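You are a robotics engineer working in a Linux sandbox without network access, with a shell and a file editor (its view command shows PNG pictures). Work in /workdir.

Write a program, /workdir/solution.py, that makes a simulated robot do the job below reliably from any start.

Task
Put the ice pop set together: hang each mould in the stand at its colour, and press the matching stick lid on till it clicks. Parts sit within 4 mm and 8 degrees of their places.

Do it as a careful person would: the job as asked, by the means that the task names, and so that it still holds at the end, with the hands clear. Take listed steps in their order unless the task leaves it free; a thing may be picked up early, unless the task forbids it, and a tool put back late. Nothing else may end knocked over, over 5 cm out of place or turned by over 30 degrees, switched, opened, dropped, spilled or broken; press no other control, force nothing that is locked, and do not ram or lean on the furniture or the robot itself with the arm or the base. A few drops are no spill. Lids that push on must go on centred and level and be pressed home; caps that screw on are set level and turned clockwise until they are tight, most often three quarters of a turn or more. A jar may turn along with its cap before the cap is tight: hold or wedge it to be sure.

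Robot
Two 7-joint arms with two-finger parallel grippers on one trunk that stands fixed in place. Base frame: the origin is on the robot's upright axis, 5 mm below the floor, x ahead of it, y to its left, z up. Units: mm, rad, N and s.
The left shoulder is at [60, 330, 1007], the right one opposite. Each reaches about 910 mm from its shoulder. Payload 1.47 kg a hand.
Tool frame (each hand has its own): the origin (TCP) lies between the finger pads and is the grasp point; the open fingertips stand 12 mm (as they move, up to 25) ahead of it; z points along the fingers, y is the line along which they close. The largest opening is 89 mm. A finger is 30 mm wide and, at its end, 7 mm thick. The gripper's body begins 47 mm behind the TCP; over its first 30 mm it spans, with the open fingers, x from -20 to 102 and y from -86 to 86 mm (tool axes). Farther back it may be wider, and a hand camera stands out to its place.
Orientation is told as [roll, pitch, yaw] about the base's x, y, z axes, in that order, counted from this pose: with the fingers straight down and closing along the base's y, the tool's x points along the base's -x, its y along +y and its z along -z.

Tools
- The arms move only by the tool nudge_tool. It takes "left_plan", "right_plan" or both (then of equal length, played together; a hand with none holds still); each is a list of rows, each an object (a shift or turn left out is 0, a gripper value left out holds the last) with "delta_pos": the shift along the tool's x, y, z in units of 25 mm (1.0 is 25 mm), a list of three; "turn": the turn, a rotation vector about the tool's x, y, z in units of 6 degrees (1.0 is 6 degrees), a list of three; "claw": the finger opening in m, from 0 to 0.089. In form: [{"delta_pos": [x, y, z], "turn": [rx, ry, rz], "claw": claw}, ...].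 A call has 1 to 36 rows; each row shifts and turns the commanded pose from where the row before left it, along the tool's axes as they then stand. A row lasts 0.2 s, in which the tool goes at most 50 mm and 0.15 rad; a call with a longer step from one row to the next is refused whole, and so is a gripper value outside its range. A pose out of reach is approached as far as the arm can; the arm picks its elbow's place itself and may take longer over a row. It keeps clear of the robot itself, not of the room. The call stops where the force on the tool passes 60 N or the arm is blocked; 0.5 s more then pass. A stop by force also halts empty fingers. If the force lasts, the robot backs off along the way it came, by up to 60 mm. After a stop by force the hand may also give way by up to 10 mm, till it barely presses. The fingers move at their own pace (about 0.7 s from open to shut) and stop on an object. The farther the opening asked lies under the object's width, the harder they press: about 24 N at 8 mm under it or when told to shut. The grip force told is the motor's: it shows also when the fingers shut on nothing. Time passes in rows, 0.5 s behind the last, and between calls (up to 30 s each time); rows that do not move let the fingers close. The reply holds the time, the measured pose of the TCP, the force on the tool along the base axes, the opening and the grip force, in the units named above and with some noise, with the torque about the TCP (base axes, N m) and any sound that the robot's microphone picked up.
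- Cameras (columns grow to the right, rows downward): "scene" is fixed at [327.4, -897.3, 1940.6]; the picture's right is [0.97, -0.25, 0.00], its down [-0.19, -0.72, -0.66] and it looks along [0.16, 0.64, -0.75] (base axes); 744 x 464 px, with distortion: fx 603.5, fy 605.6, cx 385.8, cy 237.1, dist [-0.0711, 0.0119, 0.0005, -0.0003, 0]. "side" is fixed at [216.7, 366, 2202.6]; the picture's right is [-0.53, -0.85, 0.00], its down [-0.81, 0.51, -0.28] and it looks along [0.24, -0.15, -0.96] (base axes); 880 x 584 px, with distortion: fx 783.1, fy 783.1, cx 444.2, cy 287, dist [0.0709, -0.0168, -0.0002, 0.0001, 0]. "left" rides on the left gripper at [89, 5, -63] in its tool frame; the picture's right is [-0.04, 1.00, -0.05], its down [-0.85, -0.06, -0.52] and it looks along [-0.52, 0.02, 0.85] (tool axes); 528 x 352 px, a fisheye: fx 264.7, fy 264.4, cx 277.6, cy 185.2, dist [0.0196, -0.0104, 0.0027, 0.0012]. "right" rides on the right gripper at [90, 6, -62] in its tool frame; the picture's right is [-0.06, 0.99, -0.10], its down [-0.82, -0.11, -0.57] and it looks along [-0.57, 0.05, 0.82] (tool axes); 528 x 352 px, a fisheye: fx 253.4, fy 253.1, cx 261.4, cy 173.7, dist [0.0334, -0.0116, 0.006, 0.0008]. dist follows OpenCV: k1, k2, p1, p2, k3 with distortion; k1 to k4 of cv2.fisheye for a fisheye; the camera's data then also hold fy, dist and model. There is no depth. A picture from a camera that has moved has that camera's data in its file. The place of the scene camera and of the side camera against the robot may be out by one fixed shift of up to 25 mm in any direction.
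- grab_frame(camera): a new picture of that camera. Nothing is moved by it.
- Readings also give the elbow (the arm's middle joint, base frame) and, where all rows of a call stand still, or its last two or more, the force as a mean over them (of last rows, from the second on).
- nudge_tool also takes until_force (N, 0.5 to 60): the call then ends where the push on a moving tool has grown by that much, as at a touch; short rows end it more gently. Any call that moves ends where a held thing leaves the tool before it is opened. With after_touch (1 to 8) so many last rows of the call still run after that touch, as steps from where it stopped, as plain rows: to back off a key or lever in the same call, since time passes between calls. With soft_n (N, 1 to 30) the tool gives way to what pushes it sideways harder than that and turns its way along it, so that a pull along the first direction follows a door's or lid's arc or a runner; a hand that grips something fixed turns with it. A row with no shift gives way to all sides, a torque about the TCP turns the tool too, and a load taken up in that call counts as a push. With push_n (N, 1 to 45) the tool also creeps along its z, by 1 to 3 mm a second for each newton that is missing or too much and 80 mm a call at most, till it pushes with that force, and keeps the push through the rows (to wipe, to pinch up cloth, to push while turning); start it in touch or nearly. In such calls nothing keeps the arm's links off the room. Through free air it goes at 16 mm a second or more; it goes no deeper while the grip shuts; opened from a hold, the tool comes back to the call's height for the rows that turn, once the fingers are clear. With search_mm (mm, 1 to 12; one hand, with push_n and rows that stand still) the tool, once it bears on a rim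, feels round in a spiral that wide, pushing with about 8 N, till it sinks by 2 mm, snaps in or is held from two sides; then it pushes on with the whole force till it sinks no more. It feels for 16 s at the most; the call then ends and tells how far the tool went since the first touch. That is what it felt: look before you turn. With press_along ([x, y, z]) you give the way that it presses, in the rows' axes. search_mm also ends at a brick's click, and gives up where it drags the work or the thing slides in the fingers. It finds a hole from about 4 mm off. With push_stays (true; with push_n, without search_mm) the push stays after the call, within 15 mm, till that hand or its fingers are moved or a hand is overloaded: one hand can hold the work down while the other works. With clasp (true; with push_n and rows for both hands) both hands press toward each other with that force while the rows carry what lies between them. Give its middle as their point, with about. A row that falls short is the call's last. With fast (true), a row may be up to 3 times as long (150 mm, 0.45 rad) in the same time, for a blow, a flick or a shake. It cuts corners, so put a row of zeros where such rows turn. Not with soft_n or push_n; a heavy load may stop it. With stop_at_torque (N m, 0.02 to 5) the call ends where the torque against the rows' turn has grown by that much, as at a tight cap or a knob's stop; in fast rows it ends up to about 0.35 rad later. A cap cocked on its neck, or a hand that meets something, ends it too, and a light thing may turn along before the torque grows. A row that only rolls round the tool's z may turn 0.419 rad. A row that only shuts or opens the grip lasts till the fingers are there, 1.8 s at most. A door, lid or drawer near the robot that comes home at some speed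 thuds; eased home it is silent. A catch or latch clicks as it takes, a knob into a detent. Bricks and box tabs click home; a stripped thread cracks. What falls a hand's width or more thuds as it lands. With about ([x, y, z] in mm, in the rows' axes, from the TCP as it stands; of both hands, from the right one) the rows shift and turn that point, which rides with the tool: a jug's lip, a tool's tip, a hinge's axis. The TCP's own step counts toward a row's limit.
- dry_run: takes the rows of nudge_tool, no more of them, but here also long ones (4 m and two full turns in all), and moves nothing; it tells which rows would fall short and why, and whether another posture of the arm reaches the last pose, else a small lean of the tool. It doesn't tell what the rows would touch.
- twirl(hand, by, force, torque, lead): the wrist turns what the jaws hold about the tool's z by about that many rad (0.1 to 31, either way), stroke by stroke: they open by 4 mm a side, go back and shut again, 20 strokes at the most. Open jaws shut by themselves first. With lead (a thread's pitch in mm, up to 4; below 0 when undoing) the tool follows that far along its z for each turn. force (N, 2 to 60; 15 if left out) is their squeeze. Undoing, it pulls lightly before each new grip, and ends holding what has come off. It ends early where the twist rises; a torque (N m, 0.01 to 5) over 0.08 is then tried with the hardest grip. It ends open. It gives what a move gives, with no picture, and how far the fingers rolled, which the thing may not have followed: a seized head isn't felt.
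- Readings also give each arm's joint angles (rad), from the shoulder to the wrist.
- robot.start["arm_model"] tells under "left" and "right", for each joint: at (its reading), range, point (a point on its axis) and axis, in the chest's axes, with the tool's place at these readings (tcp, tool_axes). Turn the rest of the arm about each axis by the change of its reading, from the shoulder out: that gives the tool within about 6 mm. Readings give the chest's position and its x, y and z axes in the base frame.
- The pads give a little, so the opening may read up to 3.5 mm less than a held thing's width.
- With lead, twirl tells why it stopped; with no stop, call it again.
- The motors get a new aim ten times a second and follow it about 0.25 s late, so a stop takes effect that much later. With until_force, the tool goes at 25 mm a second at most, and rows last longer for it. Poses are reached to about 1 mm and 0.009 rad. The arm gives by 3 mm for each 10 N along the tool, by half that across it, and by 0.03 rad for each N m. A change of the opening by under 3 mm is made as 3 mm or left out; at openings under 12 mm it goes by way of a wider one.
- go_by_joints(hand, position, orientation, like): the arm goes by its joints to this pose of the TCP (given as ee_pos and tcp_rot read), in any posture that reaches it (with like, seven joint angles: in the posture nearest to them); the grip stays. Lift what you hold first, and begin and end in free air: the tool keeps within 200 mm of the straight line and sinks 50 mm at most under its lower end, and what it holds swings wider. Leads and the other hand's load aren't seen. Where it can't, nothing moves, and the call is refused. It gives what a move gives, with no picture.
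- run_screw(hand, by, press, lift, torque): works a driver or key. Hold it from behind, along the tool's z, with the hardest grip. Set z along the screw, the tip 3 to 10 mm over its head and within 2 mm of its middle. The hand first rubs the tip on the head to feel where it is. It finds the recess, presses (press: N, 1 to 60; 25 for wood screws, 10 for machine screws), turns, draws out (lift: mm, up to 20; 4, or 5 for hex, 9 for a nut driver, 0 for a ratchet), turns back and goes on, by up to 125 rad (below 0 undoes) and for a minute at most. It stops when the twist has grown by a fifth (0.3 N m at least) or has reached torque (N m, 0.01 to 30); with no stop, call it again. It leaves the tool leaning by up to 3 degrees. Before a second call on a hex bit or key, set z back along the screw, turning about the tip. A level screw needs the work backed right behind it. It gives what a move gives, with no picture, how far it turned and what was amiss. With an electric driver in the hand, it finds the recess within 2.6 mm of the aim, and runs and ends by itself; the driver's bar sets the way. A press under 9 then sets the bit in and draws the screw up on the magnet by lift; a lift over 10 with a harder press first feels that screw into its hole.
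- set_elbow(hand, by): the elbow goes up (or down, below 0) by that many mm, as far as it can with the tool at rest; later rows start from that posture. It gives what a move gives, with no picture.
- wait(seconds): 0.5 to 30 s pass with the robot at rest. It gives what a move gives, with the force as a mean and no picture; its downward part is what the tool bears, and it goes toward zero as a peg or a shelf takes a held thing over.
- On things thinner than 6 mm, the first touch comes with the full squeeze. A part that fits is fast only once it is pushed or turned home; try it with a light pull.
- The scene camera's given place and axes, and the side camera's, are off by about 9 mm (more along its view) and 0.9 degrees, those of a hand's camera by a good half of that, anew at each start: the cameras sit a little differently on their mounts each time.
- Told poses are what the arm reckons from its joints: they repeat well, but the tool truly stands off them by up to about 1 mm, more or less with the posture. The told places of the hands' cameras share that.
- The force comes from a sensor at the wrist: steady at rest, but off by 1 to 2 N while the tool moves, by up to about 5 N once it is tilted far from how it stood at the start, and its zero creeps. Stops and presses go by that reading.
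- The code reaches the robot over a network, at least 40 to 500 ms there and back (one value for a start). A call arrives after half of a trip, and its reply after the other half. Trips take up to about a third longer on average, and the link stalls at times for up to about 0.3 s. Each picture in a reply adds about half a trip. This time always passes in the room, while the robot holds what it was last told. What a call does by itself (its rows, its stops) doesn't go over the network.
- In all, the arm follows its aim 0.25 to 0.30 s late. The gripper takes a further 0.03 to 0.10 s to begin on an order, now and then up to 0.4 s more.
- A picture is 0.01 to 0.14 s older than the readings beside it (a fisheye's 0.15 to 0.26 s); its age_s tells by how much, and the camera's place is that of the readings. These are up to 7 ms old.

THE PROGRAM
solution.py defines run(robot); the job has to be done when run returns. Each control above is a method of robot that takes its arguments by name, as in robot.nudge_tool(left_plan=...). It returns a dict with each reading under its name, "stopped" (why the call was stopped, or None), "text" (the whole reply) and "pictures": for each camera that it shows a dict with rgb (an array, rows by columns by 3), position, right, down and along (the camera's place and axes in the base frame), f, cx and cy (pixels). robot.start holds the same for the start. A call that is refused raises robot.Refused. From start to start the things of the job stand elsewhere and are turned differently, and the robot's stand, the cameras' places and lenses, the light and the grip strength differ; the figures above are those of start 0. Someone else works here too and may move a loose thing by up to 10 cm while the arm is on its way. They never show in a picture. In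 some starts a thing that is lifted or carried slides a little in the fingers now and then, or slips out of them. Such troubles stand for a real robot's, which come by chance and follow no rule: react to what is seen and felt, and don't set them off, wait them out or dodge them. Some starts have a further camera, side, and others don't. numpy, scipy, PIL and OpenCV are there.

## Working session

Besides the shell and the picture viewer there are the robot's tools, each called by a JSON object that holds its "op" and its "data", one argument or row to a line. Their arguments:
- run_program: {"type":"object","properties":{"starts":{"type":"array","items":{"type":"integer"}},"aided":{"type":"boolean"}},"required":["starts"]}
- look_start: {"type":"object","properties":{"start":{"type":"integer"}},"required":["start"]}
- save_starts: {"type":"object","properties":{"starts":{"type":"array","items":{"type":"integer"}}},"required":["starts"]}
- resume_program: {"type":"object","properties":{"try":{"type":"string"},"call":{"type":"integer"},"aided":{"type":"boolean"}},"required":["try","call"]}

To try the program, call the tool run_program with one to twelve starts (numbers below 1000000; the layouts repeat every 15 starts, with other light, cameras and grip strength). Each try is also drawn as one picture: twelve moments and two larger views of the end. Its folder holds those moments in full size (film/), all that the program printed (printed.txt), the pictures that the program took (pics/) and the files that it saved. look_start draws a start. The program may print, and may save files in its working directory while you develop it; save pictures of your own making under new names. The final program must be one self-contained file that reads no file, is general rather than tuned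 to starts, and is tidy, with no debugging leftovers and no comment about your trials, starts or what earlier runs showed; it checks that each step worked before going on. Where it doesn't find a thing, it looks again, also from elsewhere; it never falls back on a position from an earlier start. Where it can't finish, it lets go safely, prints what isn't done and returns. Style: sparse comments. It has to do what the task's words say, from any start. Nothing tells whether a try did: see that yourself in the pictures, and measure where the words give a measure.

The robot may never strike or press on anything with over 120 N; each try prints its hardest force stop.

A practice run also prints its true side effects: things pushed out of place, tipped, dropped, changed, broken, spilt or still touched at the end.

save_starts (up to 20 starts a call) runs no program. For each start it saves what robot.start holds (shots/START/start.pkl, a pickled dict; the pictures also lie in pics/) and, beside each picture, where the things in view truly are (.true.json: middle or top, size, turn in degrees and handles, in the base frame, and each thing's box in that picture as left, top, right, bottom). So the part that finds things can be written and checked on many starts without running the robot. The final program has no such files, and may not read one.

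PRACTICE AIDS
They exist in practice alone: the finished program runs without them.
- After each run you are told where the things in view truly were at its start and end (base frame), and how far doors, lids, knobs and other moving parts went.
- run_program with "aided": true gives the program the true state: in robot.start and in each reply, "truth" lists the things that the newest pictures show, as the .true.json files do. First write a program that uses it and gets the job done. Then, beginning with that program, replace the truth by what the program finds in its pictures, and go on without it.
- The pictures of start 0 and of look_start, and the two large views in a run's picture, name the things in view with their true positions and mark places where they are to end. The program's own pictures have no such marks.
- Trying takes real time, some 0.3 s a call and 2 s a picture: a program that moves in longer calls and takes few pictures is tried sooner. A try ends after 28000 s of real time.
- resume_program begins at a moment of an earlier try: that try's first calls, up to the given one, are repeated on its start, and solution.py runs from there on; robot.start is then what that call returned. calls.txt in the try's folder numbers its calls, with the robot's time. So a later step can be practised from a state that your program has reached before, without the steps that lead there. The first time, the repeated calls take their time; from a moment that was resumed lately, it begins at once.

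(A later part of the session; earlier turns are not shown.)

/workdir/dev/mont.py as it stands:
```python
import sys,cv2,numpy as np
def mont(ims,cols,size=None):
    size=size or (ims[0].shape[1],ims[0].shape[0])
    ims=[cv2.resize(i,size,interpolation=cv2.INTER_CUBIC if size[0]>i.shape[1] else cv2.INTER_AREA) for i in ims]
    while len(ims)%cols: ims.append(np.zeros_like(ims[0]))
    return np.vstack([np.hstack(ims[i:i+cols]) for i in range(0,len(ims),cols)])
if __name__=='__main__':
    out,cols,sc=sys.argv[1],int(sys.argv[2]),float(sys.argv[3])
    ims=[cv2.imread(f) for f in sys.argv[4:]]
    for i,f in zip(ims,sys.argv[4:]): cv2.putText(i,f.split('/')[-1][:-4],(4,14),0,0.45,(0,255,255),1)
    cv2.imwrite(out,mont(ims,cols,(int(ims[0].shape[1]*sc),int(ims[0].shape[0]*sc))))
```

```bash
cd /workdir && cat src/60_plan.py src/70_rig.py
```

```text
# ---------------------------------------------------------------- planning

PLAY = 17


class Grip:
    """A way to hold a part: the tool's pose in the part's frame. A final grip can put it in its place."""

    def __init__(self, pose, width, cost=0.0, final=False):
        self.pose, self.width, self.cost, self.final = pose, width, cost, final
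        self.opening = width + PLAY
        self.lean = np.degrees(np.arccos(np.clip(-pose[2, 2], -1, 1)))
        self.spheres = hand_spheres(self.opening)
        self.spheres[self.spheres[:, 3] < 7, 2] += tip_ahead(width) - tip_ahead(self.opening)


def list_grips(kind, scale):
    def make(axis, lean, width, cost, depth, floor=None, height=None):
        sin, cos, sideways = np.sin(np.radians(lean)), np.cos(np.radians(lean)), np.cross(UP, axis)
        z = sideways * sin - UP * cos
        beyond = min(depth - 15 * abs(cos), (11 if kind == "mould" or floor is None else 7) * ramp(abs(lean), 0, 40))
        tip = height * scale - beyond * cos / abs(sin) if floor is None else floor + 15 * abs(sin)
        origin = sideways * np.sign(lean) * beyond + UP * tip - z * tip_ahead(width * scale)
        return Grip(frame(np.stack([np.cross(axis, z), axis, z], 1), origin), width * scale, cost, floor is not None)

    def both(*leans):
        return [sign * lean for lean in leans for sign in (1, -1)]

    if kind == "mould":
        floor = COLLAR_TOP * scale + 1.5
        return ([make(EX, lean, 27.2, 0, 99, floor) for lean in range(-40, 81, 10)]
                + [make(EY, lean, 51.6, 0.5, 99, floor) for lean in range(-40, 81, 10)]
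                + [make(EY, lean, 51.6, 2.5, 11, floor) for lean in (70, 80)]
                + [make(EY, lean, 50, 0.5, 10, height=36) for lean in both(65, 75, 90, 105)])
    floor = TRAY * scale + 3
    return ([make(EX, lean, 8.2, 0, 99, floor) for lean in range(-90, 91, 10)]
            + [make(EY, lean, 22.6, 0.3, 99, floor) for lean in range(-80, 81, 10)]
            + [make(EY, lean, 22.6, cost, depth, floor) for lean in both(30, 40, 50, 60, 70)
               for cost, depth in ((1, 11), (3, 6))]
            + [make(EY, lean, 60.3, 0.5, 13, height=1) for lean in both(55, 70, 90, 110, 125)]
            + [make(EY, lean, 13, cost, depth, height=-30) for lean in both(80, 100, 125, 150)
               for cost, depth in ((1, 14), (2.5, 7))])


class Planner:
    """Chooses hands, grips, places to change grip at, viewpoints and paths."""

    def __init__(self, sight, arms):
        self.sight, self.arms, self.clutter = sight, arms, None

    def prepare(self, views):
        sight = self.sight
        self.clutter = Clutter(sight, views)
        self.grips = {kind: list_grips(kind, sight.scale) for kind in ("mould", "lid")}
        self.clashes = {}
        feet = np.concatenate([sight.place(thing, thing.shape.marks)[:, :2] for thing in sight.others()])
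        self.area = cv2.convexHull(feet.astype(np.float32))

    def goal(self, part):
        sight = self.sight
        height = PLATE[2] - COLLAR + RIM * (part.kind == "lid")
        slot = SLOTS[sight.stand.order.index(part.colour)]
        return upright(sight.stand.pose @ frame(origin=sight.scale * np.array([slot, 0, height])))

    def clearance(self, points, skip, within=110):
        clear = np.full(points.shape[:-1], float(within))
        for thing in self.sight.others(skip):
            corners = self.sight.place(thing, thing.shape.skin)
            near = ((points > corners.min(0) - within) & (points < corners.max(0) + within)).all(-1)
            clear[near] = np.minimum(clear[near], self.sight.distance(thing, points[near]))
        return clear

    def crowding(self, centres, radii, skip, spare=0):
        """A cost for each set of spheres that grows as they come near anything."""
        if self.sight.table is None:
            return np.zeros(len(centres))
        radii = radii + 6 * (radii > 10) + spare
        things = (self.clearance(centres, skip, min(radii.max(), 55) + 8) - radii).min(-1, initial=99, where=radii < 70)
        table = (centres[..., 2] - radii).min(-1) - self.sight.table
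        cost = 3 * ramp(things, 7, 1) ** 2 + 2 * np.maximum(1 - things, 0) + ramp(table, 6, 2) + 8 * np.maximum(1.5 - table, 0)
        if self.clutter:
            clutter = (self.clutter.distance(centres) - radii).min(-1)
            cost += 2 * ramp(clutter, 25, 0) ** 2 + 0.3 * np.maximum(-clutter, 0)
        return cost

    def rate(self, hand, part, poses, grips, in_air=False):
        """The cost of each grip on the part at each pose, either way round: [pose, way, grip]."""
        tools = np.stack(either_way(poses), 1)[:, :, None] @ np.array([grip.pose for grip in grips])
        shape, tools = tools.shape[:3], tools.reshape(-1, 4, 4)
        spheres, arm = np.array([grip.spheres for grip in grips]), self.arms[hand]
        likely = (tools[:, 2, 2] < 0.1) & (SIDE[hand] * tools[:, 1, 2] < -0.45) if in_air else tools[:, 2, 2] < -0.1
        likely = np.flatnonzero(likely & (norm(tools[:, :3, 3] - 260 * tools[:, :3, 2] - arm.shoulder) < 740))
        costs = np.full(len(tools), np.inf)
        for batch in np.array_split(likely, 1 + len(likely) // 2500) if len(likely) else []:
            cost = arm.solve(tools[batch])[1]
            for nearby in (70 * UP, -45 * tools[batch, :3, 2]):
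                cost = np.maximum(cost, arm.solve(shifted(tools[batch], nearby))[1] - 0.3)
            batch, cost = batch[np.isfinite(cost)], cost[np.isfinite(cost)]
            if len(batch):
                hands = spheres[batch % len(grips)]
                hands = np.concatenate([hands, hands[:, hands[0, :, 3] > 7] - [0, 0, 30, 0]], 1)
                costs[batch] = cost + self.crowding(apply(tools[batch], hands[..., :3]), hands[..., 3], part, 8 * in_air)
        return costs.reshape(shape)

    def lay_bys(self, part):
        """Poses on free parts of the table in which the part stays put."""
        sight = self.sight
        points = grid(range(400, 900, 20), range(-600, 601, 20), [sight.table + 25])
        inside = np.array([cv2.pointPolygonTest(self.area, (x, y), True) for x, y, _ in points])
        room = np.min([self.clearance(points + z * UP, part, 130) for z in (-20, 35)] + [self.clutter.distance(points)], 0)
        far = np.max([norm(points - arm.shoulder) for arm in self.arms.values()], 0)
        merit = room - 5 * np.maximum(80 - room, 0) - 0.3 * np.maximum(far - 700, 0) + 10 * np.minimum(inside - 15, 0)
        spots = []
        while len(spots) < 5 and (not spots or merit.max() > -40):
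            spots.append(points[merit.argmax()])
            merit[norm(points - spots[-1]) < 120] = -np.inf
        tilt, turn = (78, 360) if part.kind == "lid" else (0, 180)
        turns = rot(np.radians(np.arange(0, turn, 22.5))[:, None] * UP) @ rot(np.radians(tilt) * EY)
        lowest = sight.scale * (part.shape.skin @ turns[0][2]).min()
        return frame(turns, np.array(spots)[:, None] - (25 + lowest) * UP).reshape(-1, 4, 4)

    def meetings(self):
        """Poses in the air between the arms, to pass a part from hand to hand."""
        spots = grid([520, 620], [-70, 0, 70], self.sight.table + np.array([170, 240]))
        return frame(Rotation.random(720, random_state=0).as_matrix(), np.tile(spots, (60, 1)))

    def clash(self, kind):
        """The cost of two hands holding a part at once: [first grip, way, second grip]."""
        if kind not in self.clashes:
            grips = self.grips[kind]
            hands = [[apply(way @ g.pose, g.spheres[:, :3]) for g in grips] for way in either_way(frame())]
            costs = np.full((len(grips), 2, len(grips)), np.inf)
            for (i, a), way, (j, b) in itertools.product(enumerate(grips), (0, 1), enumerate(grips)):
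                if a.final and not b.final:
                    clear = (cdist(hands[0][i], hands[way][j]) - a.spheres[:, 3:] - b.spheres[:, 3]).min()
                    costs[i, way, j] = costs[j, way, i] = 2 * ramp(clear, 14, 5) if clear > 5 else np.inf
            self.clashes[kind] = costs
        return self.clashes[kind]

    def route(self, part, goals, setbacks=0):
        """The cheapest way to one of the goals: its cost, and its legs up to where the part is next let go.

        A leg is (hand, grip, turn of the part's frame that the grip counts from, pose to reach, kind of place)."""
        grips = self.grips[part.kind]
        placing = len(goals) == 1

        def rate(poses, in_air=False):
            return np.array([self.rate(hand, part, poses, grips, in_air) for hand in HANDS])

        def least(costs):
            return np.unravel_index(costs.argmin(), costs.shape)

        hold = np.array([grip.cost for grip in grips]) + setbacks * self.sight.random.random((2, len(grips)))
        lean = np.array([grip.lean if grip.final else np.inf for grip in grips]) / 45
        twists = np.radians([0, 14, -14, 28, -28])
        turns = frame(rot(twists[:, None] * UP))
        start, end = rate(part.pose @ turns) + 22 * abs(twists)[:, None, None], rate(goals)
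        if placing:
            end += 0.7 * lean ** 2 + 0.5 * lean ** 6 if part.kind == "lid" else 0.3 * lean ** 2
        to_go = [hold + end.min((1, 2))]
        if (start + to_go[0][:, None, None]).min() > 6:
            lay_bys, meetings, clash = self.lay_bys(part), self.meetings(), self.clash(part.kind)
            on_table, in_air = rate(lay_bys), rate(meetings, True)
            passing = np.array([[(in_air[h, :, 0, g, None, None] + in_air[1 - h]).min(0) for g in range(len(grips))]
                                for h in (0, 1)]) + clash + 5
            for _ in range(3):
                onward = (on_table + to_go[-1][:, None, None]).min((0, 2, 3))
                by_table = (on_table + onward[:, None, None]).min((1, 2)) + 5
                by_air = (passing + to_go[-1][::-1, None, None]).min((2, 3))
                to_go.append(hold + np.minimum(by_table, by_air))
        totals = np.array([start + cost[:, None, None] for cost in to_go])
        changes, h, twist, way, g = least(totals)
        legs, turn = [], either_way(turns[twist])[way]
        while changes:
            by_air = passing[h, g] + to_go[changes - 1][1 - h]
            by_table = on_table[h, :, :, g] + (on_table + to_go[changes - 1][:, None, None]).min((0, 2, 3))[:, None] + 5
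            if by_table.min() <= by_air.min():
                spot, turned = least(by_table)
                return totals.min(), legs + [(HANDS[h], grips[g], turn, either_way(lay_bys[spot])[turned], "table")]
            next_way, next_g = least(by_air)
            meeting = meetings[(in_air[h, :, 0, g] + in_air[1 - h, :, next_way, next_g]).argmin()]
            legs.append((HANDS[h], grips[g], turn, meeting, "air"))
            changes, h, turn, g = changes - 1, 1 - h, either_way(frame())[next_way], next_g
        spot, turned = least(end[h, :, :, g])
        return totals.min(), legs + [(HANDS[h], grips[g], turn, either_way(goals[spot])[turned], "goal" if placing else "table")]

    def way_out(self, hand, part, tool):
        """Tool poses that lift a part clear of what it stands in or lies against."""
        sight = self.sight
        skin = sight.place(part, part.shape.skin)
        tops = [sight.place(other, other.shape.skin)[:, 2].max() for other in sight.others(part)
                if sight.distance(other, skin).min() < 25]
        rise = max(tops + [sight.table + 25]) + 15 - skin[:, 2].min()
        slides = [0 * UP]
        if part.pose[2, 2] < 0.9:
            slides += [rot(a * UP) @ [d, 0, 7] for d in (15, 40) for a in np.radians(np.arange(0, 360, 30))]
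        spheres = hand_spheres(30)
        best = None
        for slide in slides:
            shifts = np.r_[np.linspace(0 * UP, slide, 4)[1:], np.linspace(slide, [*slide[:2], max(rise, 30)], 12)[1:]]
            poses = shifted(tool, shifts)
            cost = (ramp(self.clearance(skin + shifts[:, None], part).min(1), 5, -4).sum() + norm(slide) / 60
                    + 0.3 * self.crowding(apply(poses, spheres[:, :3]), spheres[:, 3], part).sum()
                    + 5 * np.isinf(self.arms[hand].solve(poses)[1]).sum())
            if best is None or cost < best[0]:
                best = cost, poses[[2, -1]]
        return best[1]

    def viewpoint(self, hand, mount, spheres, thing, centre, distance, taken, aside=0.0):
        """A tool pose from which the camera sees a place well, and from another side than before."""
        arm = self.arms[hand]
        outward = np.arctan2(*(centre - arm.shoulder)[1::-1])
        aim = rot(aside * EX) @ unit([-0.36, 0, 1])
        options = grid(np.radians([8, 25, 42, 55]), outward + np.radians(np.arange(0, 360, 30)),
                       outward + np.array([-1.2, -0.6, 0, 0.6, 1.2]), distance * np.array([1, 1.3, 1.7]))
        slant, bearing, side, away = options.T
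        toward = np.c_[np.sin(slant) * np.cos(bearing), np.sin(slant) * np.sin(bearing), -np.cos(slant)]
        axes = rot(side[:, None] * UP) @ leaning(0, 0)
        axes, eyes = swing(axes @ aim, toward) @ axes, centre - toward * away[:, None]
        poses = frame(axes, eyes - axes @ mount[:3, 3])
        costs = arm.solve(poses)[1] + 3 * away / distance + 0.3 * slant ** 2
        for eye in taken:
            costs += 4 * ramp(toward @ unit(centre - eye), np.cos(0.9), 1) + norm(eyes - eye) / 500 / len(taken)
        costs += self.crowding(apply(poses, spheres[:, :3]), spheres[:, 3], None, 25)
        best = np.argsort(costs)[:60]
        points = self.sight.place(thing, thing.shape.marks) - self.sight.middle(thing) + centre
        for i in best:
            costs[i] += 5 * self.sight.hidden(points, thing, eyes[i]).mean()
            costs[i] += 3 * ramp(self.clutter.distance(np.linspace(centre, eyes[i], 20)).min(), 25, 0)
        return poses[best[costs[best].argmin()]]

    def path(self, hand, joints, target, spheres, load, other):
        """Tool poses, one for each row, that lead to a target clear of things and of the other arm's spheres."""
        arm = self.arms[hand]
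        ends = np.array([arm.forward(joints[None])[0][0], target])
        last, cost = arm.solve(target[None])
        if np.isinf(cost[0]):
            raise Trouble("a pose is out of reach")
        low, high = np.sort(ends[:, 2, 3])
        best = None
        for level, tuck in itertools.product((low, low + 50, low + 100, high + 20, high + 70, high + 140, 1160), (0, 1)):
            rise = np.maximum(min(level, 1200) - ends[:, 2, 3], 0)[:, None]
            vias = shifted(ends, rise * (UP + 0.15 * unit(arm.shoulder - ends[:, :3, 3])))
            corners, cost = arm.solve(vias)
            corners = np.where((rise > 5) & np.isfinite(cost)[:, None], corners, [joints, last[0]])
            corners = [joints, corners[0], corners.mean(0), corners[1], last[0]]
            if tuck:
                middle = arm.forward(corners[2][None])[0]
                tucked, cost = arm.solve(shifted(middle, 110 * unit(arm.shoulder - middle[0, :3, 3])))
                if np.isinf(cost[0]):
                    continue
                corners[2] = tucked[0]
            steps = [np.linspace(a, b, 2 + int(norm(b - a) / 0.04))[1:]
                     for a, b in zip(corners, corners[1:]) if norm(b - a) > 1e-6 or b is corners[-1]]
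            poses, centres, radii = arm.forward(np.concatenate([[joints], *steps]))
            centres = np.concatenate([apply(poses, spheres[:, :3]), centres], 1)
            radii = np.r_[spheres[:, 3], radii]
            apart = (cdist(centres.reshape(-1, 3), other[:, :3]) - other[:, 3]).min(1).reshape(len(poses), -1) - radii
            risk = self.crowding(centres, radii, load, 10) + 10 * ramp(apart.min(1), 40, -20) ** 2
            if load:
                risk += ramp(poses[:, 2, 3] - self.sight.table, 150, 450) / 8
            lengths = norm(np.diff(centres[:, :len(spheres)], axis=0)).max(1)
            cost = lengths @ (risk[1:] + 0.05)
            if best is None or cost < best[0]:
                best = cost, poses
            if cost < 0.06 * lengths.sum():
                break
        return [*best[1][1:-1], target]


# ---------------------------------------------------------------- the robot

ROW_SHIFT, ROW_TURN = 42, 0.13


class Rig:
    """The robot's controls and latest readings, and what its hands hold."""

    def __init__(self, robot, sight):
        self.robot, self.sight, self.state = robot, sight, dict(robot.start)
        self.arms = {hand: Arm(robot.start, hand) for hand in HANDS}
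        self.loads = {}
        self.clicks = 0
        self.mounts = {hand: inverse(self.tool(hand)) @ self.view(hand, robot.start).told for hand in HANDS}

    def tool(self, hand):
        turn = Rotation.from_euler("xyz", self.state[f"{hand}_tcp_rot"]).as_matrix()
        return frame(turn @ TOOL_DOWN, self.state[f"{hand}_ee_pos"])

    def joints(self, hand):
        return np.array(self.state[f"{hand}_joint angles"])

    def opening(self, hand):
        return float(np.clip(self.state[f"{hand}_gripper_width"], 0, 89))

    def force(self, hand):
        return np.array(self.state[f"{hand}_wrist_force"])

    def spheres(self, hand, opening=None):
        """The hand and its load as spheres in tool axes."""
        spheres = hand_spheres(self.opening(hand) if opening is None else opening)
        if hand in self.loads:
            load = self.loads[hand]
            marks = apply(load.pose, load.part.shape.marks * self.sight.scale)
            spheres = np.r_[spheres, np.c_[marks, np.full(len(marks), 3)]]
        return spheres

    def body(self, hand):
        """A whole arm as spheres in the base frame."""
        _, centres, radii = self.arms[hand].forward(self.joints(hand)[None])
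        spheres = hand_spheres(self.opening(hand))
        spheres = spheres[spheres[:, 3] > 5]
        return np.r_[np.c_[centres[0], radii], np.c_[apply(self.tool(hand), spheres[:, :3]), spheres[:, 3]]]

    def view(self, hand, reply=None):
        picture = (reply or self.robot.grab_frame(camera=hand))["pictures"][hand]
        return View(picture, hand, self.tool(hand), self.opening(hand), self.sight.offsets)

    def call(self, control, **arguments):
        try:
            reply = control(**arguments)
        except self.robot.Refused as refusal:
            raise Trouble(f"the robot refused a move: {refusal}") from None
        self.state.update(reply)
        self.clicks += any(sound in str(reply.get("heard")) for sound in ("snap", "click"))
        for hand, load in list(self.loads.items()):
            load.part.pose = self.tool(hand) @ load.pose
            if self.opening(hand) < 2 or (reply["stopped"] and self.opening(hand) < load.width - 5):
                del self.loads[hand]
                raise Trouble(f"the {load.part} slipped out of the {hand} hand")
        return reply["stopped"]

    def play(self, hand, steps, opening=None, **options):
        """Runs steps given in the tool's own frame; tells why the robot stopped early, if it did."""
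        rows = [{"delta_pos": (step[:3, 3] / 25).tolist(), "turn": (np.degrees(rotvec(step[:3, :3])) / 6).tolist()}
                for step in steps] + [{}]
        if opening is not None:
            rows[0]["claw"] = min(opening, 89) / 1000
        for first in range(0, len(rows), 36):
            stopped = self.call(self.robot.nudge_tool, **{f"{hand}_plan": rows[first:first + 36]}, **options)
            if stopped:
                return stopped
        return None

    def follow(self, hand, poses, pace=1.0, **options):
        """Moves the tool through poses, in rows of even length."""
        poses = np.array([self.tool(hand), *poses])
        lengths = [max(np.divide(gap(a, b), (ROW_SHIFT, ROW_TURN))) + 1e-6 for a, b in zip(poses, poses[1:])]
        marks = np.r_[0, np.cumsum(lengths)]
        stops = np.linspace(0, marks[-1], 2 + int(marks[-1] / pace))
        rows = frame(Slerp(marks, Rotation.from_matrix(poses[:, :3, :3]))(stops).as_matrix(),
                     np.transpose([np.interp(stops, marks, poses[:, i, 3]) for i in range(3)]))
        return self.play(hand, inverse(rows[:-1]) @ rows[1:], **options)

    def jaws(self, hand, opening):
        self.call(self.robot.nudge_tool, **{f"{hand}_plan": [{"claw": min(opening, 89) / 1000}, {}]})

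    def swing_to(self, hand, pose):
        """Goes to a pose by the joints, into the posture that the planner counts on."""
        angles = Rotation.from_matrix(pose[:3, :3] @ TOOL_DOWN).as_euler("xyz")
        self.call(self.robot.go_by_joints, hand=hand, position=pose[:3, 3].tolist(), orientation=angles.tolist(),
                  like=self.arms[hand].solve(pose[None])[0][0].tolist())


class Load:
    """A part in a hand: its pose in the tool's frame and the opening at which it is held."""

    def __init__(self, part, pose, width):
        self.part, self.pose, self.width = part, pose, width
```

```bash
cd /workdir && cat src/80_job.py
```

```text
# ---------------------------------------------------------------- the job

WORKSPACE = (380, -720, 710), (1050, 750, 880)
# for the left hand, mirrored for the right: camera place, point looked at, bearing of the camera side
SURVEY = (((560, 330, 1230), (600, 300), 0), ((450, 60, 1200), (680, 180), -135), ((730, 50, 1190), (780, 150), -70),
          ((830, 330, 1220), (800, 300), 0), ((710, 600, 1190), (760, 420), 60), ((460, 620, 1200), (680, 400), 110))
SURE, LIKELY = 0.7, 0.52
ATTEMPTS, HARDEST_PRESS = 6, 50


class Job:
    def __init__(self, robot):
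        self.sight = Sight()
        self.rig = Rig(robot, self.sight)
        self.planner = Planner(self.sight, self.rig.arms)
        self.parts = self.sight.things[2:]
        self.placed, self.pressed = set(), set()
        self.setbacks = dict.fromkeys(self.parts, 0)

    # -------- moving through free air

    def travel(self, hand, target, opening=None):
        rig = self.rig
        for _ in range(3):
            load = rig.loads[hand].part if hand in rig.loads else None
            spheres = rig.spheres(hand, max(opening or 0, rig.opening(hand)))
            path = self.planner.path(hand, rig.joints(hand), target, spheres, load, rig.body(OTHER[hand]))
            stopped = rig.follow(hand, path, opening=opening)
            if stopped and "force" in stopped:
                break
            if np.all(gap(rig.tool(hand), target) < np.array([6, 0.05])):
                return
            if rig.tool(hand)[2, 3] > 1050 and not load:
                rig.swing_to(hand, rig.tool(hand))
            else:
                rig.call(rig.robot.set_elbow, hand=hand, by=80)
        raise Trouble(f"the {hand} hand did not get where it was sent")

    def park(self, hand):
        pose = frame(leaning(0.6 * SIDE[hand], 0), (420, 570 * SIDE[hand], 1140))
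        if gap(self.rig.tool(hand), pose)[0] > 40:
            self.travel(hand, pose)

    def make_room(self, hand):
        if OTHER[hand] not in self.rig.loads:
            self.park(OTHER[hand])

    # -------- looking

    def picture(self, hand):
        """A view in which the hand's own load counts as part of the hand."""
        view = self.rig.view(hand)
        if hand in self.rig.loads:
            view.open &= ~ndimage.maximum_filter(self.sight.covered([self.rig.loads[hand].part], view), 15)
        return view

    def sweep(self):
        views = []
        for hand in HANDS:
            mount, mirror = self.rig.mounts[hand], np.array([1, SIDE[hand], 1])
            self.park(OTHER[hand])
            for eye, aim, side in SURVEY:
                axes = leaning(np.radians(side) * SIDE[hand], 0)
                axes = swing(axes @ mount[:3, 2], unit((np.r_[aim, 745] - eye) * mirror)) @ axes
                with suppress(Trouble):
                    self.travel(hand, frame(axes, eye * mirror - axes @ mount[:3, 3]), None if hand in self.rig.loads else 89)
                views.append(self.picture(hand))
        return views

    def look(self, hand, thing, centre, distance, asides, views=()):
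        """Adds pictures of a place to the views, each from another side."""
        rig, views = self.rig, list(views)
        self.make_room(hand)
        for aside in asides:
            opening = None if hand in rig.loads else 60
            pose = self.planner.viewpoint(hand, rig.mounts[hand], rig.spheres(hand, opening), thing, centre, distance,
                                          [view.eye for view in views], aside)
            self.travel(hand, pose, opening)
            views.append(self.picture(hand))
        return views

    def nearest_hand(self, point):
        return min(self.rig.loads or HANDS, key=lambda hand: norm(point - self.rig.arms[hand].shoulder))

    def survey(self):
        sight, rig = self.sight, self.rig
        for hand in HANDS:
            rig.follow(hand, [shifted(rig.tool(hand), (1160 - rig.tool(hand)[2, 3]) * UP)])
        for hand in sorted(HANDS, key=lambda hand: -SIDE[hand] * rig.tool(hand)[1, 3]):
            rig.swing_to(hand, frame(leaning(0.3 * SIDE[hand], 0), (440, 450 * SIDE[hand], 1160)))
        for _ in range(3):
            views = self.sweep()
            stand = sight.find(sight.stand, views, WORKSPACE)
            if stand.match > 0.4:
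                break
        else:
            raise Trouble("the stand is nowhere to be seen")
        sight.accept(sight.stand, stand, views)
        sight.table = stand.pose[2, 3]
        for things in ([sight.rest, *sight.moulds.values()], sight.things, sight.things):
            sight.adjust(sight.others(), views, (8, 6, 4, 3, 2), calibrate=True)
            for thing in things:
                if thing.pose is None:
                    fit = sight.find(thing, views, WORKSPACE)
                    if sight.credit(fit) > 0.45:
                        sight.accept(thing, fit, views)
        self.planner.prepare(views)
        for hand in reversed(HANDS):
            shoulder = rig.arms[hand].shoulder
            thing = min(sight.others(), key=lambda t: max(norm(sight.middle(t) - shoulder), 850) - 100 * t.match - 90 * (t is sight.stand))
            views += self.look(hand, thing, sight.middle(thing), 230, (0.6, -0.6, 0))
        sight.adjust(sight.others(), views, (5, 4, 3, 2, 2), calibrate=True)

    def locate(self, thing, again=True):
        """Looks for a thing where it was last seen, then round about there, then all over the table."""
        sight, fit = self.sight, thing.at(None)
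        if thing.pose is not None:
            centre = sight.middle(thing)
            centre[2] = centre[2] if centre[2] < sight.table + 110 else sight.table + 30
            hand = self.nearest_hand(centre)

            def box(reach):
                return (*(centre[:2] - reach), sight.table), (*(centre[:2] + reach), sight.table + 150)

            views = self.look(hand, thing, centre, 190 + thing.shape.radius / 2, (0, 0))
            fit = thing.at(thing.pose)
            sight.adjust([fit], views, (7, 4, 3, 2))
            if fit.match < SURE:
                views = self.look(hand, thing, centre, 260, (0,), views)
                fit = max(fit, sight.find(thing, views, box(150)), key=sight.credit)
            if sight.credit(fit) > LIKELY:
                return self.note(thing, fit, views)
            if again:
                views = self.look(hand, thing, centre, 420, (0, 0, 0, 0))
                fit = sight.find(thing, views, box(300))
        if again and sight.credit(fit) < LIKELY:
            views = self.sweep()
            fit = max(fit, sight.find(thing, views, WORKSPACE), key=sight.credit)
        if not again or fit.pose is None:
            raise Trouble(f"the {thing} is nowhere to be seen")
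        self.note(thing, fit, views)
        return self.locate(thing, again=False)

    def note(self, thing, fit, views):
        self.sight.accept(thing, fit, views)
        for part in self.placed:
            part.pose = self.planner.goal(part)

    def confirm(self, thing, views):
        """Tells whether a thing is still where it was, and refines its pose."""
        fit = thing.at(thing.pose)
        fit.base = thing.base
        self.sight.adjust([fit], views, (4, 3, 2), slack=(frame(), [0.7] * 3 + [0.7 / thing.shape.radius] * 3))
        if fit.share > 0.5:
            self.note(thing, fit, [])
        return fit.share > 0.5

    def inspect(self, hand, views=()):
        """Measures how the load sits in the fingers."""
        rig, sight = self.rig, self.sight
        load, tool, views = rig.loads[hand], rig.tool(hand), [rig.view(hand), *views]
        pads = frame(origin=(0, 0, 15))
        slides = grid([0, -12, 12], [0], [0, -12, 12], [0, -0.35, 0.35])
        best = load.part.at(None)
        for x, y, z, turn in slides[np.argsort(norm(slides * [1, 1, 1, 40]))]:
            fit = load.part.at(tool @ pads @ frame(rot(turn * EY), (x, y, z)) @ inverse(pads) @ load.pose)
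            sight.adjust([fit], views, (8, 6, 4, 3, 2, 1.5), slack=(tool, [8, 3, 8, 0.06, 0.25, 0.05]))
            best = max(best, fit, key=lambda twin: twin.match)
            if best.share > 0.75 and best.match > LIKELY:
                break
        if best.share < 0.5:
            raise Trouble(f"the {load.part} cannot be made out in the {hand} hand")
        load.pose, load.part.pose = inverse(tool) @ best.pose, best.pose
        return views[0]

    # -------- handling parts

    def grasp(self, hand, part, grip, turn):
        rig = self.rig
        giver = OTHER[hand] if OTHER[hand] in rig.loads else None
        self.make_room(hand)
        self.travel(hand, backed(part.pose @ turn @ grip.pose, 50), grip.opening)
        view = rig.view(hand)
        if giver:
            self.inspect(giver, [view])
        elif not self.confirm(part, [view]):
            return False
        tool = part.pose @ turn @ grip.pose
        rig.follow(hand, [backed(tool, 42)])
        if rig.follow(hand, [tool], pace=0.12, until_force=6) and gap(rig.tool(hand), tool)[0] > 5:
            rig.follow(hand, [backed(tool, 50)], pace=0.5)
            raise Trouble(f"the fingers met something on their way to the {part}")
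        rig.jaws(hand, 0)
        if not -4.5 < rig.opening(hand) - grip.width < 3.5:
            self.let_go(hand, max(grip.opening, rig.opening(hand) + 8))
            raise Trouble(f"the fingers did not close on the {part} as they should")
        part.base = None
        rig.loads[hand] = Load(part, inverse(rig.tool(hand)) @ part.pose @ turn, rig.opening(hand))
        if giver:
            self.let_go(giver)
            self.park(giver)
        else:
            self.lift(hand)
        return True

    def lift(self, hand):
        rig = self.rig
        part = rig.loads[hand].part
        part.pose = rig.tool(hand) @ rig.loads[hand].pose
        way = self.planner.way_out(hand, part, rig.tool(hand))
        if rig.follow(hand, way, pace=0.3, until_force=9) and rig.follow(hand, way[1:], pace=0.3, until_force=9):
            self.let_go(hand)
            raise Trouble(f"the {part} is caught on something")

    def let_go(self, hand, opening=None):
        rig = self.rig
        rig.loads.pop(hand, None)
        rig.jaws(hand, opening or rig.opening(hand) + PLAY - 3)
        rig.follow(hand, [shifted(backed(rig.tool(hand), 52), 12 * UP)], pace=0.4)

    def carry(self, hand, pose):
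        self.travel(hand, pose @ inverse(self.rig.loads[hand].pose))

    def steer(self, hand, pose, **options):
        return self.rig.follow(hand, [pose @ inverse(self.rig.loads[hand].pose)], **options)

    def set_down(self, hand, pose):
        self.carry(hand, shifted(pose, 35 * UP))
        with suppress(Trouble):
            self.inspect(hand)
        self.steer(hand, shifted(pose, 15 * UP), pace=0.3, until_force=5)
        self.steer(hand, shifted(pose, -2 * UP), pace=0.05, until_force=3)
        self.let_go(hand)

    def set_down_anywhere(self, hand):
        """Puts a load on the table as nearly as the grip allows in a pose in which it stays put."""
        load, planner = self.rig.loads[hand], self.planner
        grip, poses = Grip(inverse(load.pose), load.width), planner.lay_bys(load.part)
        for tilt, roll in ((0, 0), (0, 90), (31 if load.part.kind == "lid" else 85, 0), (85, 90)):
            turned = poses @ frame(rot(np.radians(tilt) * EY) @ rot(np.radians(roll) * UP))
            lowest = apply(turned[0], load.part.shape.skin * self.sight.scale)[:, 2].min()
            turned = shifted(turned, (self.sight.table - lowest) * UP)
            costs = planner.rate(hand, load.part, turned, [grip])[..., 0]
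            if costs.min() < 12:
                spot, way = np.unravel_index(costs.argmin(), costs.shape)
                return self.set_down(hand, either_way(turned[spot])[way])
        spot = poses[norm(poses[:, :3, 3] - self.rig.arms[hand].shoulder).argmin(), :3, 3]
        self.carry(hand, frame(load.part.pose[:3, :3], spot + 130 * UP))
        self.steer(hand, shifted(load.part.pose, -150 * UP), pace=0.12, until_force=4)
        return self.let_go(hand)

    def line_up(self, hand, height):
        """Holds the load level and centred at a height over its place; gives that place, or None if the stand has moved."""
        part = self.rig.loads[hand].part
        for _ in range(4):
            if not self.confirm(self.sight.stand, [self.inspect(hand)]):
                return None
            goal = min(either_way(self.planner.goal(part)), key=lambda pose: gap(pose, part.pose)[1])
            grip = Grip(inverse(self.rig.loads[hand].pose), self.rig.opening(hand))
            if self.planner.rate(hand, part, shifted(goal, 8 * UP)[None], [grip])[0, 0, 0] > 20:
                raise Trouble(f"the {part} cannot go into its place the way it sits in the fingers")
            off = gap(part.pose, shifted(goal, height * UP))
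            self.steer(hand, shifted(goal, height * UP), pace=0.4)
            if off[0] < 5 and off[1] < 0.08:
                return goal
        raise Trouble(f"the {part} does not stay put in the fingers")

    def put_in_place(self, hand, goal):
        part, scale = self.rig.loads[hand].part, self.sight.scale
        entry = scale * (COLLAR if part.kind == "mould" else STICK)
        for _ in range(4):
            self.carry(hand, shifted(goal, (entry + 24) * UP))
            place = self.line_up(hand, entry + 22)
            if place is None:
                self.locate(self.sight.stand)
                goals = np.array(either_way(self.planner.goal(part)))
                costs = self.planner.rate(hand, part, goals[:1], [Grip(inverse(self.rig.loads[hand].pose), self.rig.opening(hand))])
                if costs.min() > 12:
                    raise Trouble(f"the stand has moved, and the {part} needs another grip")
                goal = goals[costs.argmin()]
            elif (self.hang if part.kind == "mould" else self.press_on)(hand, place):
                self.let_go(hand)
                self.placed.add(part)
                part.pose = place
                return
            else:
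                self.steer(hand, shifted(part.pose, (place[2, 3] + entry + 24 - part.pose[2, 3]) * UP), pace=0.3)
        raise Trouble(f"the {part} does not go into its place")

    def hang(self, hand, place):
        part = self.rig.loads[hand].part
        if not self.steer(hand, shifted(place, 8 * UP), pace=0.12, until_force=4):
            self.steer(hand, shifted(place, -3 * UP), pace=0.04, until_force=3)
        return part.pose[2, 3] - place[2, 3] < 25

    def press_on(self, hand, place):
        rig = self.rig
        part, clicks = rig.loads[hand].part, rig.clicks
        if self.steer(hand, shifted(place, 19 * UP), pace=0.12, until_force=4):
            return False
        place = self.line_up(hand, 18)
        if place is None:
            return False
        unloaded = rig.force(hand)
        self.steer(hand, shifted(place, -4 * UP), pace=0.04, until_force=3)
        axes, pushed, extra = rig.tool(hand)[:3, :3], np.zeros(3), 1
        while pushed[2] > -60 and extra >= 0:
            force = rig.force(hand) - unloaded
            if force[2] > HARDEST_PRESS or (force[2] > 12 and part.pose[2, 3] - place[2, 3] > 8 and rig.clicks == clicks):
                break
            step = np.r_[np.clip(0.2 * force[:2], -1.2, 1.2), -2.0]
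            pushed += step
            if rig.play(hand, [frame(origin=step @ axes)]):
                pushed[:] = 0
                break
            extra -= rig.clicks > clicks
        eased = min(max((rig.force(hand) - unloaded)[2], 0) / 1.2, -pushed[2]) / max(-pushed[2], 1)
        for _ in range(5):
            if (rig.force(hand) - unloaded)[2] > 6:
                rig.play(hand, [frame(origin=-0.25 * eased * pushed @ axes)])
        if rig.clicks > clicks:
            self.pressed.add(part)
        return part in self.pressed

    def move(self, part, aside=False):
        """Takes a part to its place, or out of the way, changing grip as often as needed."""
        for _ in range(5):
            self.locate(part)
            goals = self.planner.lay_bys(part) if aside else self.planner.goal(part)[None]
            cost, legs = self.planner.route(part, goals, self.setbacks[part])
            if cost > 120:
                raise Trouble(f"no hand can get at the {part} and take it to its place")
            for hand, grip, turn, pose, place in legs:
                if not self.grasp(hand, part, grip, turn):
                    break
                self.inspect(hand)
                {"air": self.carry, "table": self.set_down, "goal": self.put_in_place}[place](hand, pose)
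            else:
                if aside or part in self.placed:
                    return
        raise Trouble(f"the {part} does not get any nearer to its place")

    # -------- the order of work

    def next_part(self):
        waiting = [part for part in self.parts if part not in self.placed and self.setbacks[part] < ATTEMPTS]
        waiting = ([part for part in waiting if part.kind == "mould"]
                   or [part for part in waiting if self.sight.moulds[part.colour] in self.placed])

        def rank(part):
            if part.pose is None:
                return np.inf
            reach = min(norm(self.planner.goal(part)[:3, 3] - arm.shoulder) for arm in self.rig.arms.values())
            access = min(self.planner.rate(hand, part, part.pose[None], self.planner.grips[part.kind]).min() for hand in HANDS)
            above = self.planner.clearance(self.sight.place(part, part.shape.skin) + 14 * UP, part).min()
            covered = part.pose[2, 2] < 0.9 and above < 1
            return 300 * (self.setbacks[part] // 2 + covered) + 25 * min(access, 30) - reach

        return min(waiting, key=rank, default=None)

    def clear_place(self, part):
        """Moves any loose part that lies where this one is to go."""
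        sight = self.sight
        if part.kind == "mould":
            way_in = sight.place(part.at(self.planner.goal(part)), part.shape.skin) + np.array([0, 70])[:, None, None] * UP
            for other in sight.others(part):
                if other in self.parts and other not in self.placed and sight.distance(other, way_in).min() < 0:
                    self.move(other, aside=True)

    def review(self):
        """Looks at the stand and takes any part that does not sit in its place off the list of those done."""
        sight = self.sight
        self.locate(sight.stand)
        centre = sight.middle(sight.stand) + 50 * UP
        views = self.look(self.nearest_hand(centre), sight.stand, centre, 260, (0, 0, 0))
        if not self.confirm(sight.stand, views):
            raise Trouble("the stand has moved")
        for part in [part for part in self.parts if part in self.placed]:
            fit = part.at(part.pose)
            sight.adjust([fit], views, (5, 3, 2), slack=(frame(), [1, 1, 3, 0.03, 0.03, 0.05]))
            covered = part.kind == "mould" and sight.lids[part.colour] in self.placed
            if not covered and (fit.share < 0.4 or norm(sight.middle(fit) - sight.middle(part)) > 5):
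                print(f"The {part} does not sit in its place.")
                self.placed.discard(part)
                self.pressed.discard(part)
                self.setbacks[part] += 1

    def free_hands(self):
        for _ in range(3):
            for hand in list(self.rig.loads):
                with suppress(Trouble):
                    self.set_down_anywhere(hand)

    def work(self):
        self.survey()
        reviewed = set()
        for _ in range(len(self.parts) * ATTEMPTS):
            part = self.next_part()
            unchecked = self.placed - reviewed
            try:
                if unchecked and (part is None or part.kind == "lid" and any(p.kind == "mould" for p in unchecked)):
                    part = None
                    self.review()
                    reviewed = set(self.placed)
                elif part is None:
                    return
                else:
                    self.clear_place(part)
                    self.move(part)
            except Trouble as trouble:
                print(f"Setback: {trouble}.")
                if part:
                    self.setbacks[part] += 1
                self.free_hands()

    def finish(self):
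        self.free_hands()
        for hand in sorted(HANDS, key=lambda hand: self.rig.tool(hand)[2, 3]):
            with suppress(Trouble):
                self.park(hand)
        left_over = [str(part) for part in self.parts if part not in self.placed]
        print(f"Not done: {', '.join(left_over)}." if left_over else "All moulds hang in the stand with their lids on.")


def run(robot):
    job = Job(robot)
    try:
        job.work()
    except Trouble as trouble:
        print(f"Cannot go on: {trouble}.")
    finally:
        job.finish()
```

```bash
cd /workdir && cat dev/rec.py dev/lib.py dev/v.py dev/build.sh dev/t_plan.py; ls runs
```

```text
# ======== dev recorder
import pickle, time, traceback
np.set_printoptions(precision=1, suppress=True, linewidth=200)
def _gname(g): return ('F' if abs(g.pose[0,1])>.5 else 'E' if g.final else 'T' if g.width>40 else 'S')+str(int(round(g.lean*np.sign(g.pose[2,0]+1e-6))))
def _tname(t): return {'stand':'mould stand','rest':'wooden lid rest','mould':t.colour+' ice pop mould','lid':t.colour+' stick lid'}[t.kind]
def run(robot):
    job = Job(robot); rig, S = job.rig, job.sight; pics = []; T = {}; n = [0]
    def say(*a): print(f"[{n[0]} p{len(pics)} t{rig.state['clock']:.0f}]", *a)
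    def terr(t):
        if t.pose is None or _tname(t) not in T: return ''
        g=T[_tname(t)]; R=t.pose[:3,:3]; tilt=np.degrees(np.arccos(np.clip(R[2,2],-1,1)))
        yaw=np.degrees(np.arctan2(R[1,0],R[0,0])) if tilt<30 else np.degrees(np.arctan2(-R[0,1],R[1,1]))
        return 'err' + str(np.r_[S.middle(t)-g['centre'],(yaw-g['yaw']+90)%180-90,tilt-g['tilt']])
    def where(t): return 'None' if t.pose is None else f"{S.middle(t)} tilt {np.degrees(np.arccos(np.clip(t.pose[2,2],-1,1))):.0f} m{t.match:.2f}"
    def rel(a, b): d = inverse(a) @ b; return np.r_[d[:3, 3], np.degrees(rotvec(d[:3, :3]))]
    def wrap(obj, name, after, before=None):
        f = getattr(obj, name)
        def g(*a, **k):
            b = before(*a, **k) if before else None
            r = f(*a, **k); after(r, b, *a, **k); return r
        setattr(obj, name, g)
    view0 = rig.view
    def view(hand):
        r = robot.grab_frame(camera=hand); n[0] += 1
        for t in r.get('truth', []): T[t['name']] = t
        p = dict(r['pictures'][hand]); p['rgb'] = cv2.imencode('.png', p['rgb'])[1]
        pics.append(dict(pic=p, hand=hand, tool=rig.tool(hand), opening=rig.opening(hand), truth=dict(T), call=n[0], cal=(dict(S.offsets), S.scale, S.table),
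                         things=[(t.pose, t.order, t.base) for t in S.things], by=traceback.extract_stack()[-2].name))
        return view0(hand, r)
    rig.view = view
    def count(*a, **k): n[0] += 1
    def called(r, b, control, **k):
        if r and 'as much as was asked' not in r: say('STOP', r[:160])
        if 'heard' in rig.state: say('heard', rig.state.pop('heard'))
        if not any('plan' in x for x in k): say('ctl', [x for x in k])
    wrap(rig, 'call', called, count)
    last = {}
    wrap(S, 'adjust', lambda r, b, things, *a, **k: last.update({str(t): t.share for t in things}))
    def surveyed(r, b):
        say('survey scale', round(S.scale * 247, 1), 'table', round(S.table, 1), T.get('mould stand', {}).get('foot_top_z'), *[np.r_[o[:3,3],np.degrees(rotvec(o[:3,:3]))] for o in S.offsets.values()])
        for t in S.things: print('    ', t, where(t), terr(t))
    wrap(job, 'survey', surveyed)
    wrap(job, 'locate', lambda r, b, t, **k: say('locate', t, where(t), terr(t)))
    wrap(job, 'confirm', lambda r, b, t, v: say('confirm', t, r, round(last[str(t)], 2), rel(b, t.pose), terr(t)), lambda t, v: t.pose)
    wrap(job, 'inspect', lambda r, b, h, v=(): say('inspect', round(last[str(rig.loads[h].part)], 2), rel(b, rig.loads[h].pose), terr(rig.loads[h].part)), lambda h, v=(): rig.loads[h].pose)
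    wrap(job.planner, 'route', lambda r, b, t, *a: say('ROUTE', t, round(r[0], 1), [(l[0], _gname(l[1]), l[4]) for l in r[1]]))
    wrap(rig, 'jaws', lambda r, b, h, o: o or say('closed', rig.opening(h), rig.force(h)))
    wrap(job, 'hang', lambda r, b, h, p: say('hang', r, rel(p, rig.loads[h].part.pose), rig.force(h)))
    trace = []
    wrap(rig, 'play', lambda r, b, h, *a, **k: trace.append((rig.tool(h)[:3, 3], rig.force(h), rig.clicks)))
    def pressed(r, b, h, p):
        say('press', r, rel(p, rig.loads[h].part.pose)); dz = rig.loads[h].part.pose[2, 3] - p[2, 3] - rig.tool(h)[2, 3]
        print('      ', ' '.join(f"{x[2]+dz:.1f}:{f[2]:.0f}/{norm(f[:2]):.0f}{'*' * (c > trace[0][2])}" for x, f, c in trace[2:]))
    wrap(job, 'press_on', pressed, lambda *a: trace.clear())
    wrap(job, 'review', lambda r, b: say('review', {str(p)[:2] + p.kind[0]: round(float(last[str(p)]), 2) for p in job.parts if p in b}), lambda: set(job.placed))
    def travelled(r, b, h, t, o=None):
        d = abs(rig.joints(h) - rig.arms[h].solve(t[None])[0][0])
        if d[3:].max() > 0.7: say('posture off', d)
    wrap(job, 'travel', travelled)
    try:
        job.work()
    except Trouble as trouble:
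        print(f"Cannot go on: {trouble}.")
    except Exception:
        print(traceback.format_exc())
    finally:
        pickle.dump(dict(pics=pics, start={k: v for k, v in robot.start.items() if k != 'pictures'}), open('log.pkl', 'wb'))
        job.finish(); say('cpu', round(time.process_time()))
import sys,glob,pickle,time,os
sys.path.insert(0,'/workdir/dev')
from mont import mont
for _f in sorted(glob.glob('/workdir/src/*.py')): exec(compile(open(_f).read(),_f,'exec'))
np.set_printoptions(precision=2,suppress=True,linewidth=190)
def toolpose(r, h): return frame(Rotation.from_euler('xyz', r[h + '_tcp_rot']).as_matrix() @ TOOL_DOWN, r[h + '_ee_pos'])
def mkview(e,S): return View(e['reply']['pictures'][e['cam']],e['cam'],toolpose(e['last'],e['cam']),e['last'][e['cam']+'_gripper_width'],S.offsets)
def draw(S,v,things,sc=1.0):
    im=np.clip(v.rgb[...,::-1],0,255).astype(np.uint8); im[~v.open,0]=120
    im=cv2.resize(im,None,fx=sc,fy=sc)
    for t in things:
        if t is None or t.pose is None: continue
        for p,_,_ in (S.stand_outlines if t.kind=='stand' else S.silhouette)(t,v):
            for q in v.project(p): cv2.circle(im,tuple(np.rint((q+.5)*sc-.5).astype(int)),0,(0,255,255))
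    return im
def tname(t): return {'stand':'mould stand','rest':'wooden lid rest','mould':t.colour+' ice pop mould','lid':t.colour+' stick lid'}[t.kind]
def terr(S,t,T):
    if t.pose is None or tname(t) not in T: return None
    g=T[tname(t)]; R=t.pose[:3,:3]; tilt=np.degrees(np.arccos(np.clip(R[2,2],-1,1)))
    yaw=np.degrees(np.arctan2(R[1,0],R[0,0])) if tilt<30 else np.degrees(np.arctan2(-R[0,1],R[1,1]))
    return np.r_[S.middle(t)-g['centre'],(yaw-g['yaw']+90)%180-90,tilt-g['tilt']]
def loadfit(s):
    D=pickle.load(open(f'runs/005_start{s}/log.pkl','rb')); S=Sight()
    off,S.scale,S.table,ps=pickle.load(open(f'runs/005_start{s}/fit.pkl','rb')); S.offsets.update(off)
    for t,(p,o,l) in zip(S.things,ps): t.pose,t.order,t.level=p,o,l
    return D,S
def crop(S,v,t,c,mm=85,px=260,mask=True):
    u=v.project(np.array(c,float)); r=mm*v.focal[0]/norm(c-v.eye); k=px/2/r
    M=np.array([[k,0,px/2-k*u[0]],[0,k,px/2-k*u[1]]])
    im=np.clip(v.rgb[...,::-1]*1.4,0,255).astype(np.uint8); im[~v.open,0]=120
    im=cv2.warpAffine(im,M,(px,px))
    if mask:
        m=cv2.warpAffine(v.masks[t.colour].astype(np.uint8)*255,M,(px,px))>127; im[m&~ndimage.binary_erosion(m)]=(255,255,0)
    if t.pose is not None:
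        for p,_,_ in (S.stand_outlines if t.kind=='stand' else S.silhouette)(t,v):
            h=S.hidden(p,t,v.eye)
            for q,hh in zip(v.project(p),h): cv2.circle(im,tuple(np.rint(M@np.r_[q,1]).astype(int)),1,(0,0,255) if hh else (0,255,255),-1)
    return im
def loadlog(run):
    run=glob.glob(f'/workdir/runs/{run}*')[-1] if not os.path.isdir(str(run)) else run
    return pickle.load(open(run+'/log.pkl','rb'))
def logview(L,i,S=None,state=None):
    "picture number i (1-based as in printed.txt); things as known at picture `state`"
    e=L['pics'][i-1]; st=L['pics'][min((state or i),len(L['pics']))-1]
    if S is None:
        S=Sight(); S.offsets.update(st['cal'][0]); S.scale,S.table=st['cal'][1:]
        for t,(p,o,b) in zip(S.things,st['things']): t.pose,t.order,t.base=p,o,b
    p=dict(e['pic']); p['rgb']=cv2.imdecode(p['rgb'],1)
    return S,View(p,e['hand'],e['tool'],e['opening'],S.offsets)
# usage: v.py run cols scale pic...
exec(open('/workdir/dev/lib.py').read())
L=loadlog(sys.argv[1]); ims=[]
for i in map(int,sys.argv[4:]):
    S,v=logview(L,i); im=draw(S,v,[t for t in S.others() if S.showing(t,[v])],float(sys.argv[3])); cv2.putText(im,str(i),(4,16),0,.55,(255,255,255),2); ims.append(im)
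cv2.imwrite('view/a.png',mont(ims,int(sys.argv[2])))
#!/bin/sh
cd /workdir; cat src/*.py > solution.py; [ "$1" = dev ] && cat dev/rec.py >> solution.py; python3 -m py_compile solution.py && wc -l solution.py
exec(open('/workdir/dev/lib.py').read())
def gname(g): return ('F' if abs(g.pose[0,1])>.5 else 'E' if g.final else 'T' if g.width>40 else 'S')+str(int(round(g.lean*np.sign(g.pose[2,0]+1e-6))))
for s in sys.argv[1:]:
    D,S=loadfit(s); V=[mkview(e,S) for e in D['log'] if e['tag']=='survey']
    P=Planner(S,{h:Arm(D['start'],h) for h in HANDS}); P.prepare(V); out=[]; t0=time.time()
    far=lambda t:-min(norm(P.goal(t)[:3,3]-a.shoulder) for a in P.arms.values())
    for t in sorted(S.moulds.values(),key=far)+sorted(S.lids.values(),key=far):
        d=''
        for k in range(4):
            c,legs=P.route(t,P.goal(t)[None])
            d+=f"({c:.1f})"+'>'.join(l[0][0]+gname(l[1]) for l in legs); t.pose=legs[-1][3]
            if legs[-1][4]=='goal': break
        out.append(t.colour[:2]+d)
    print(s,round(time.time()-t0),' '.join(out[:4]),'|',' '.join(out[4:]))
002_start0
003_start0
004_start0
005_start105
005_start106
005_start107
005_start108
005_start109
005_start110
005_start111
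005_start112
005_start113
005_start116
005_start118
005_start119
006_start111
```

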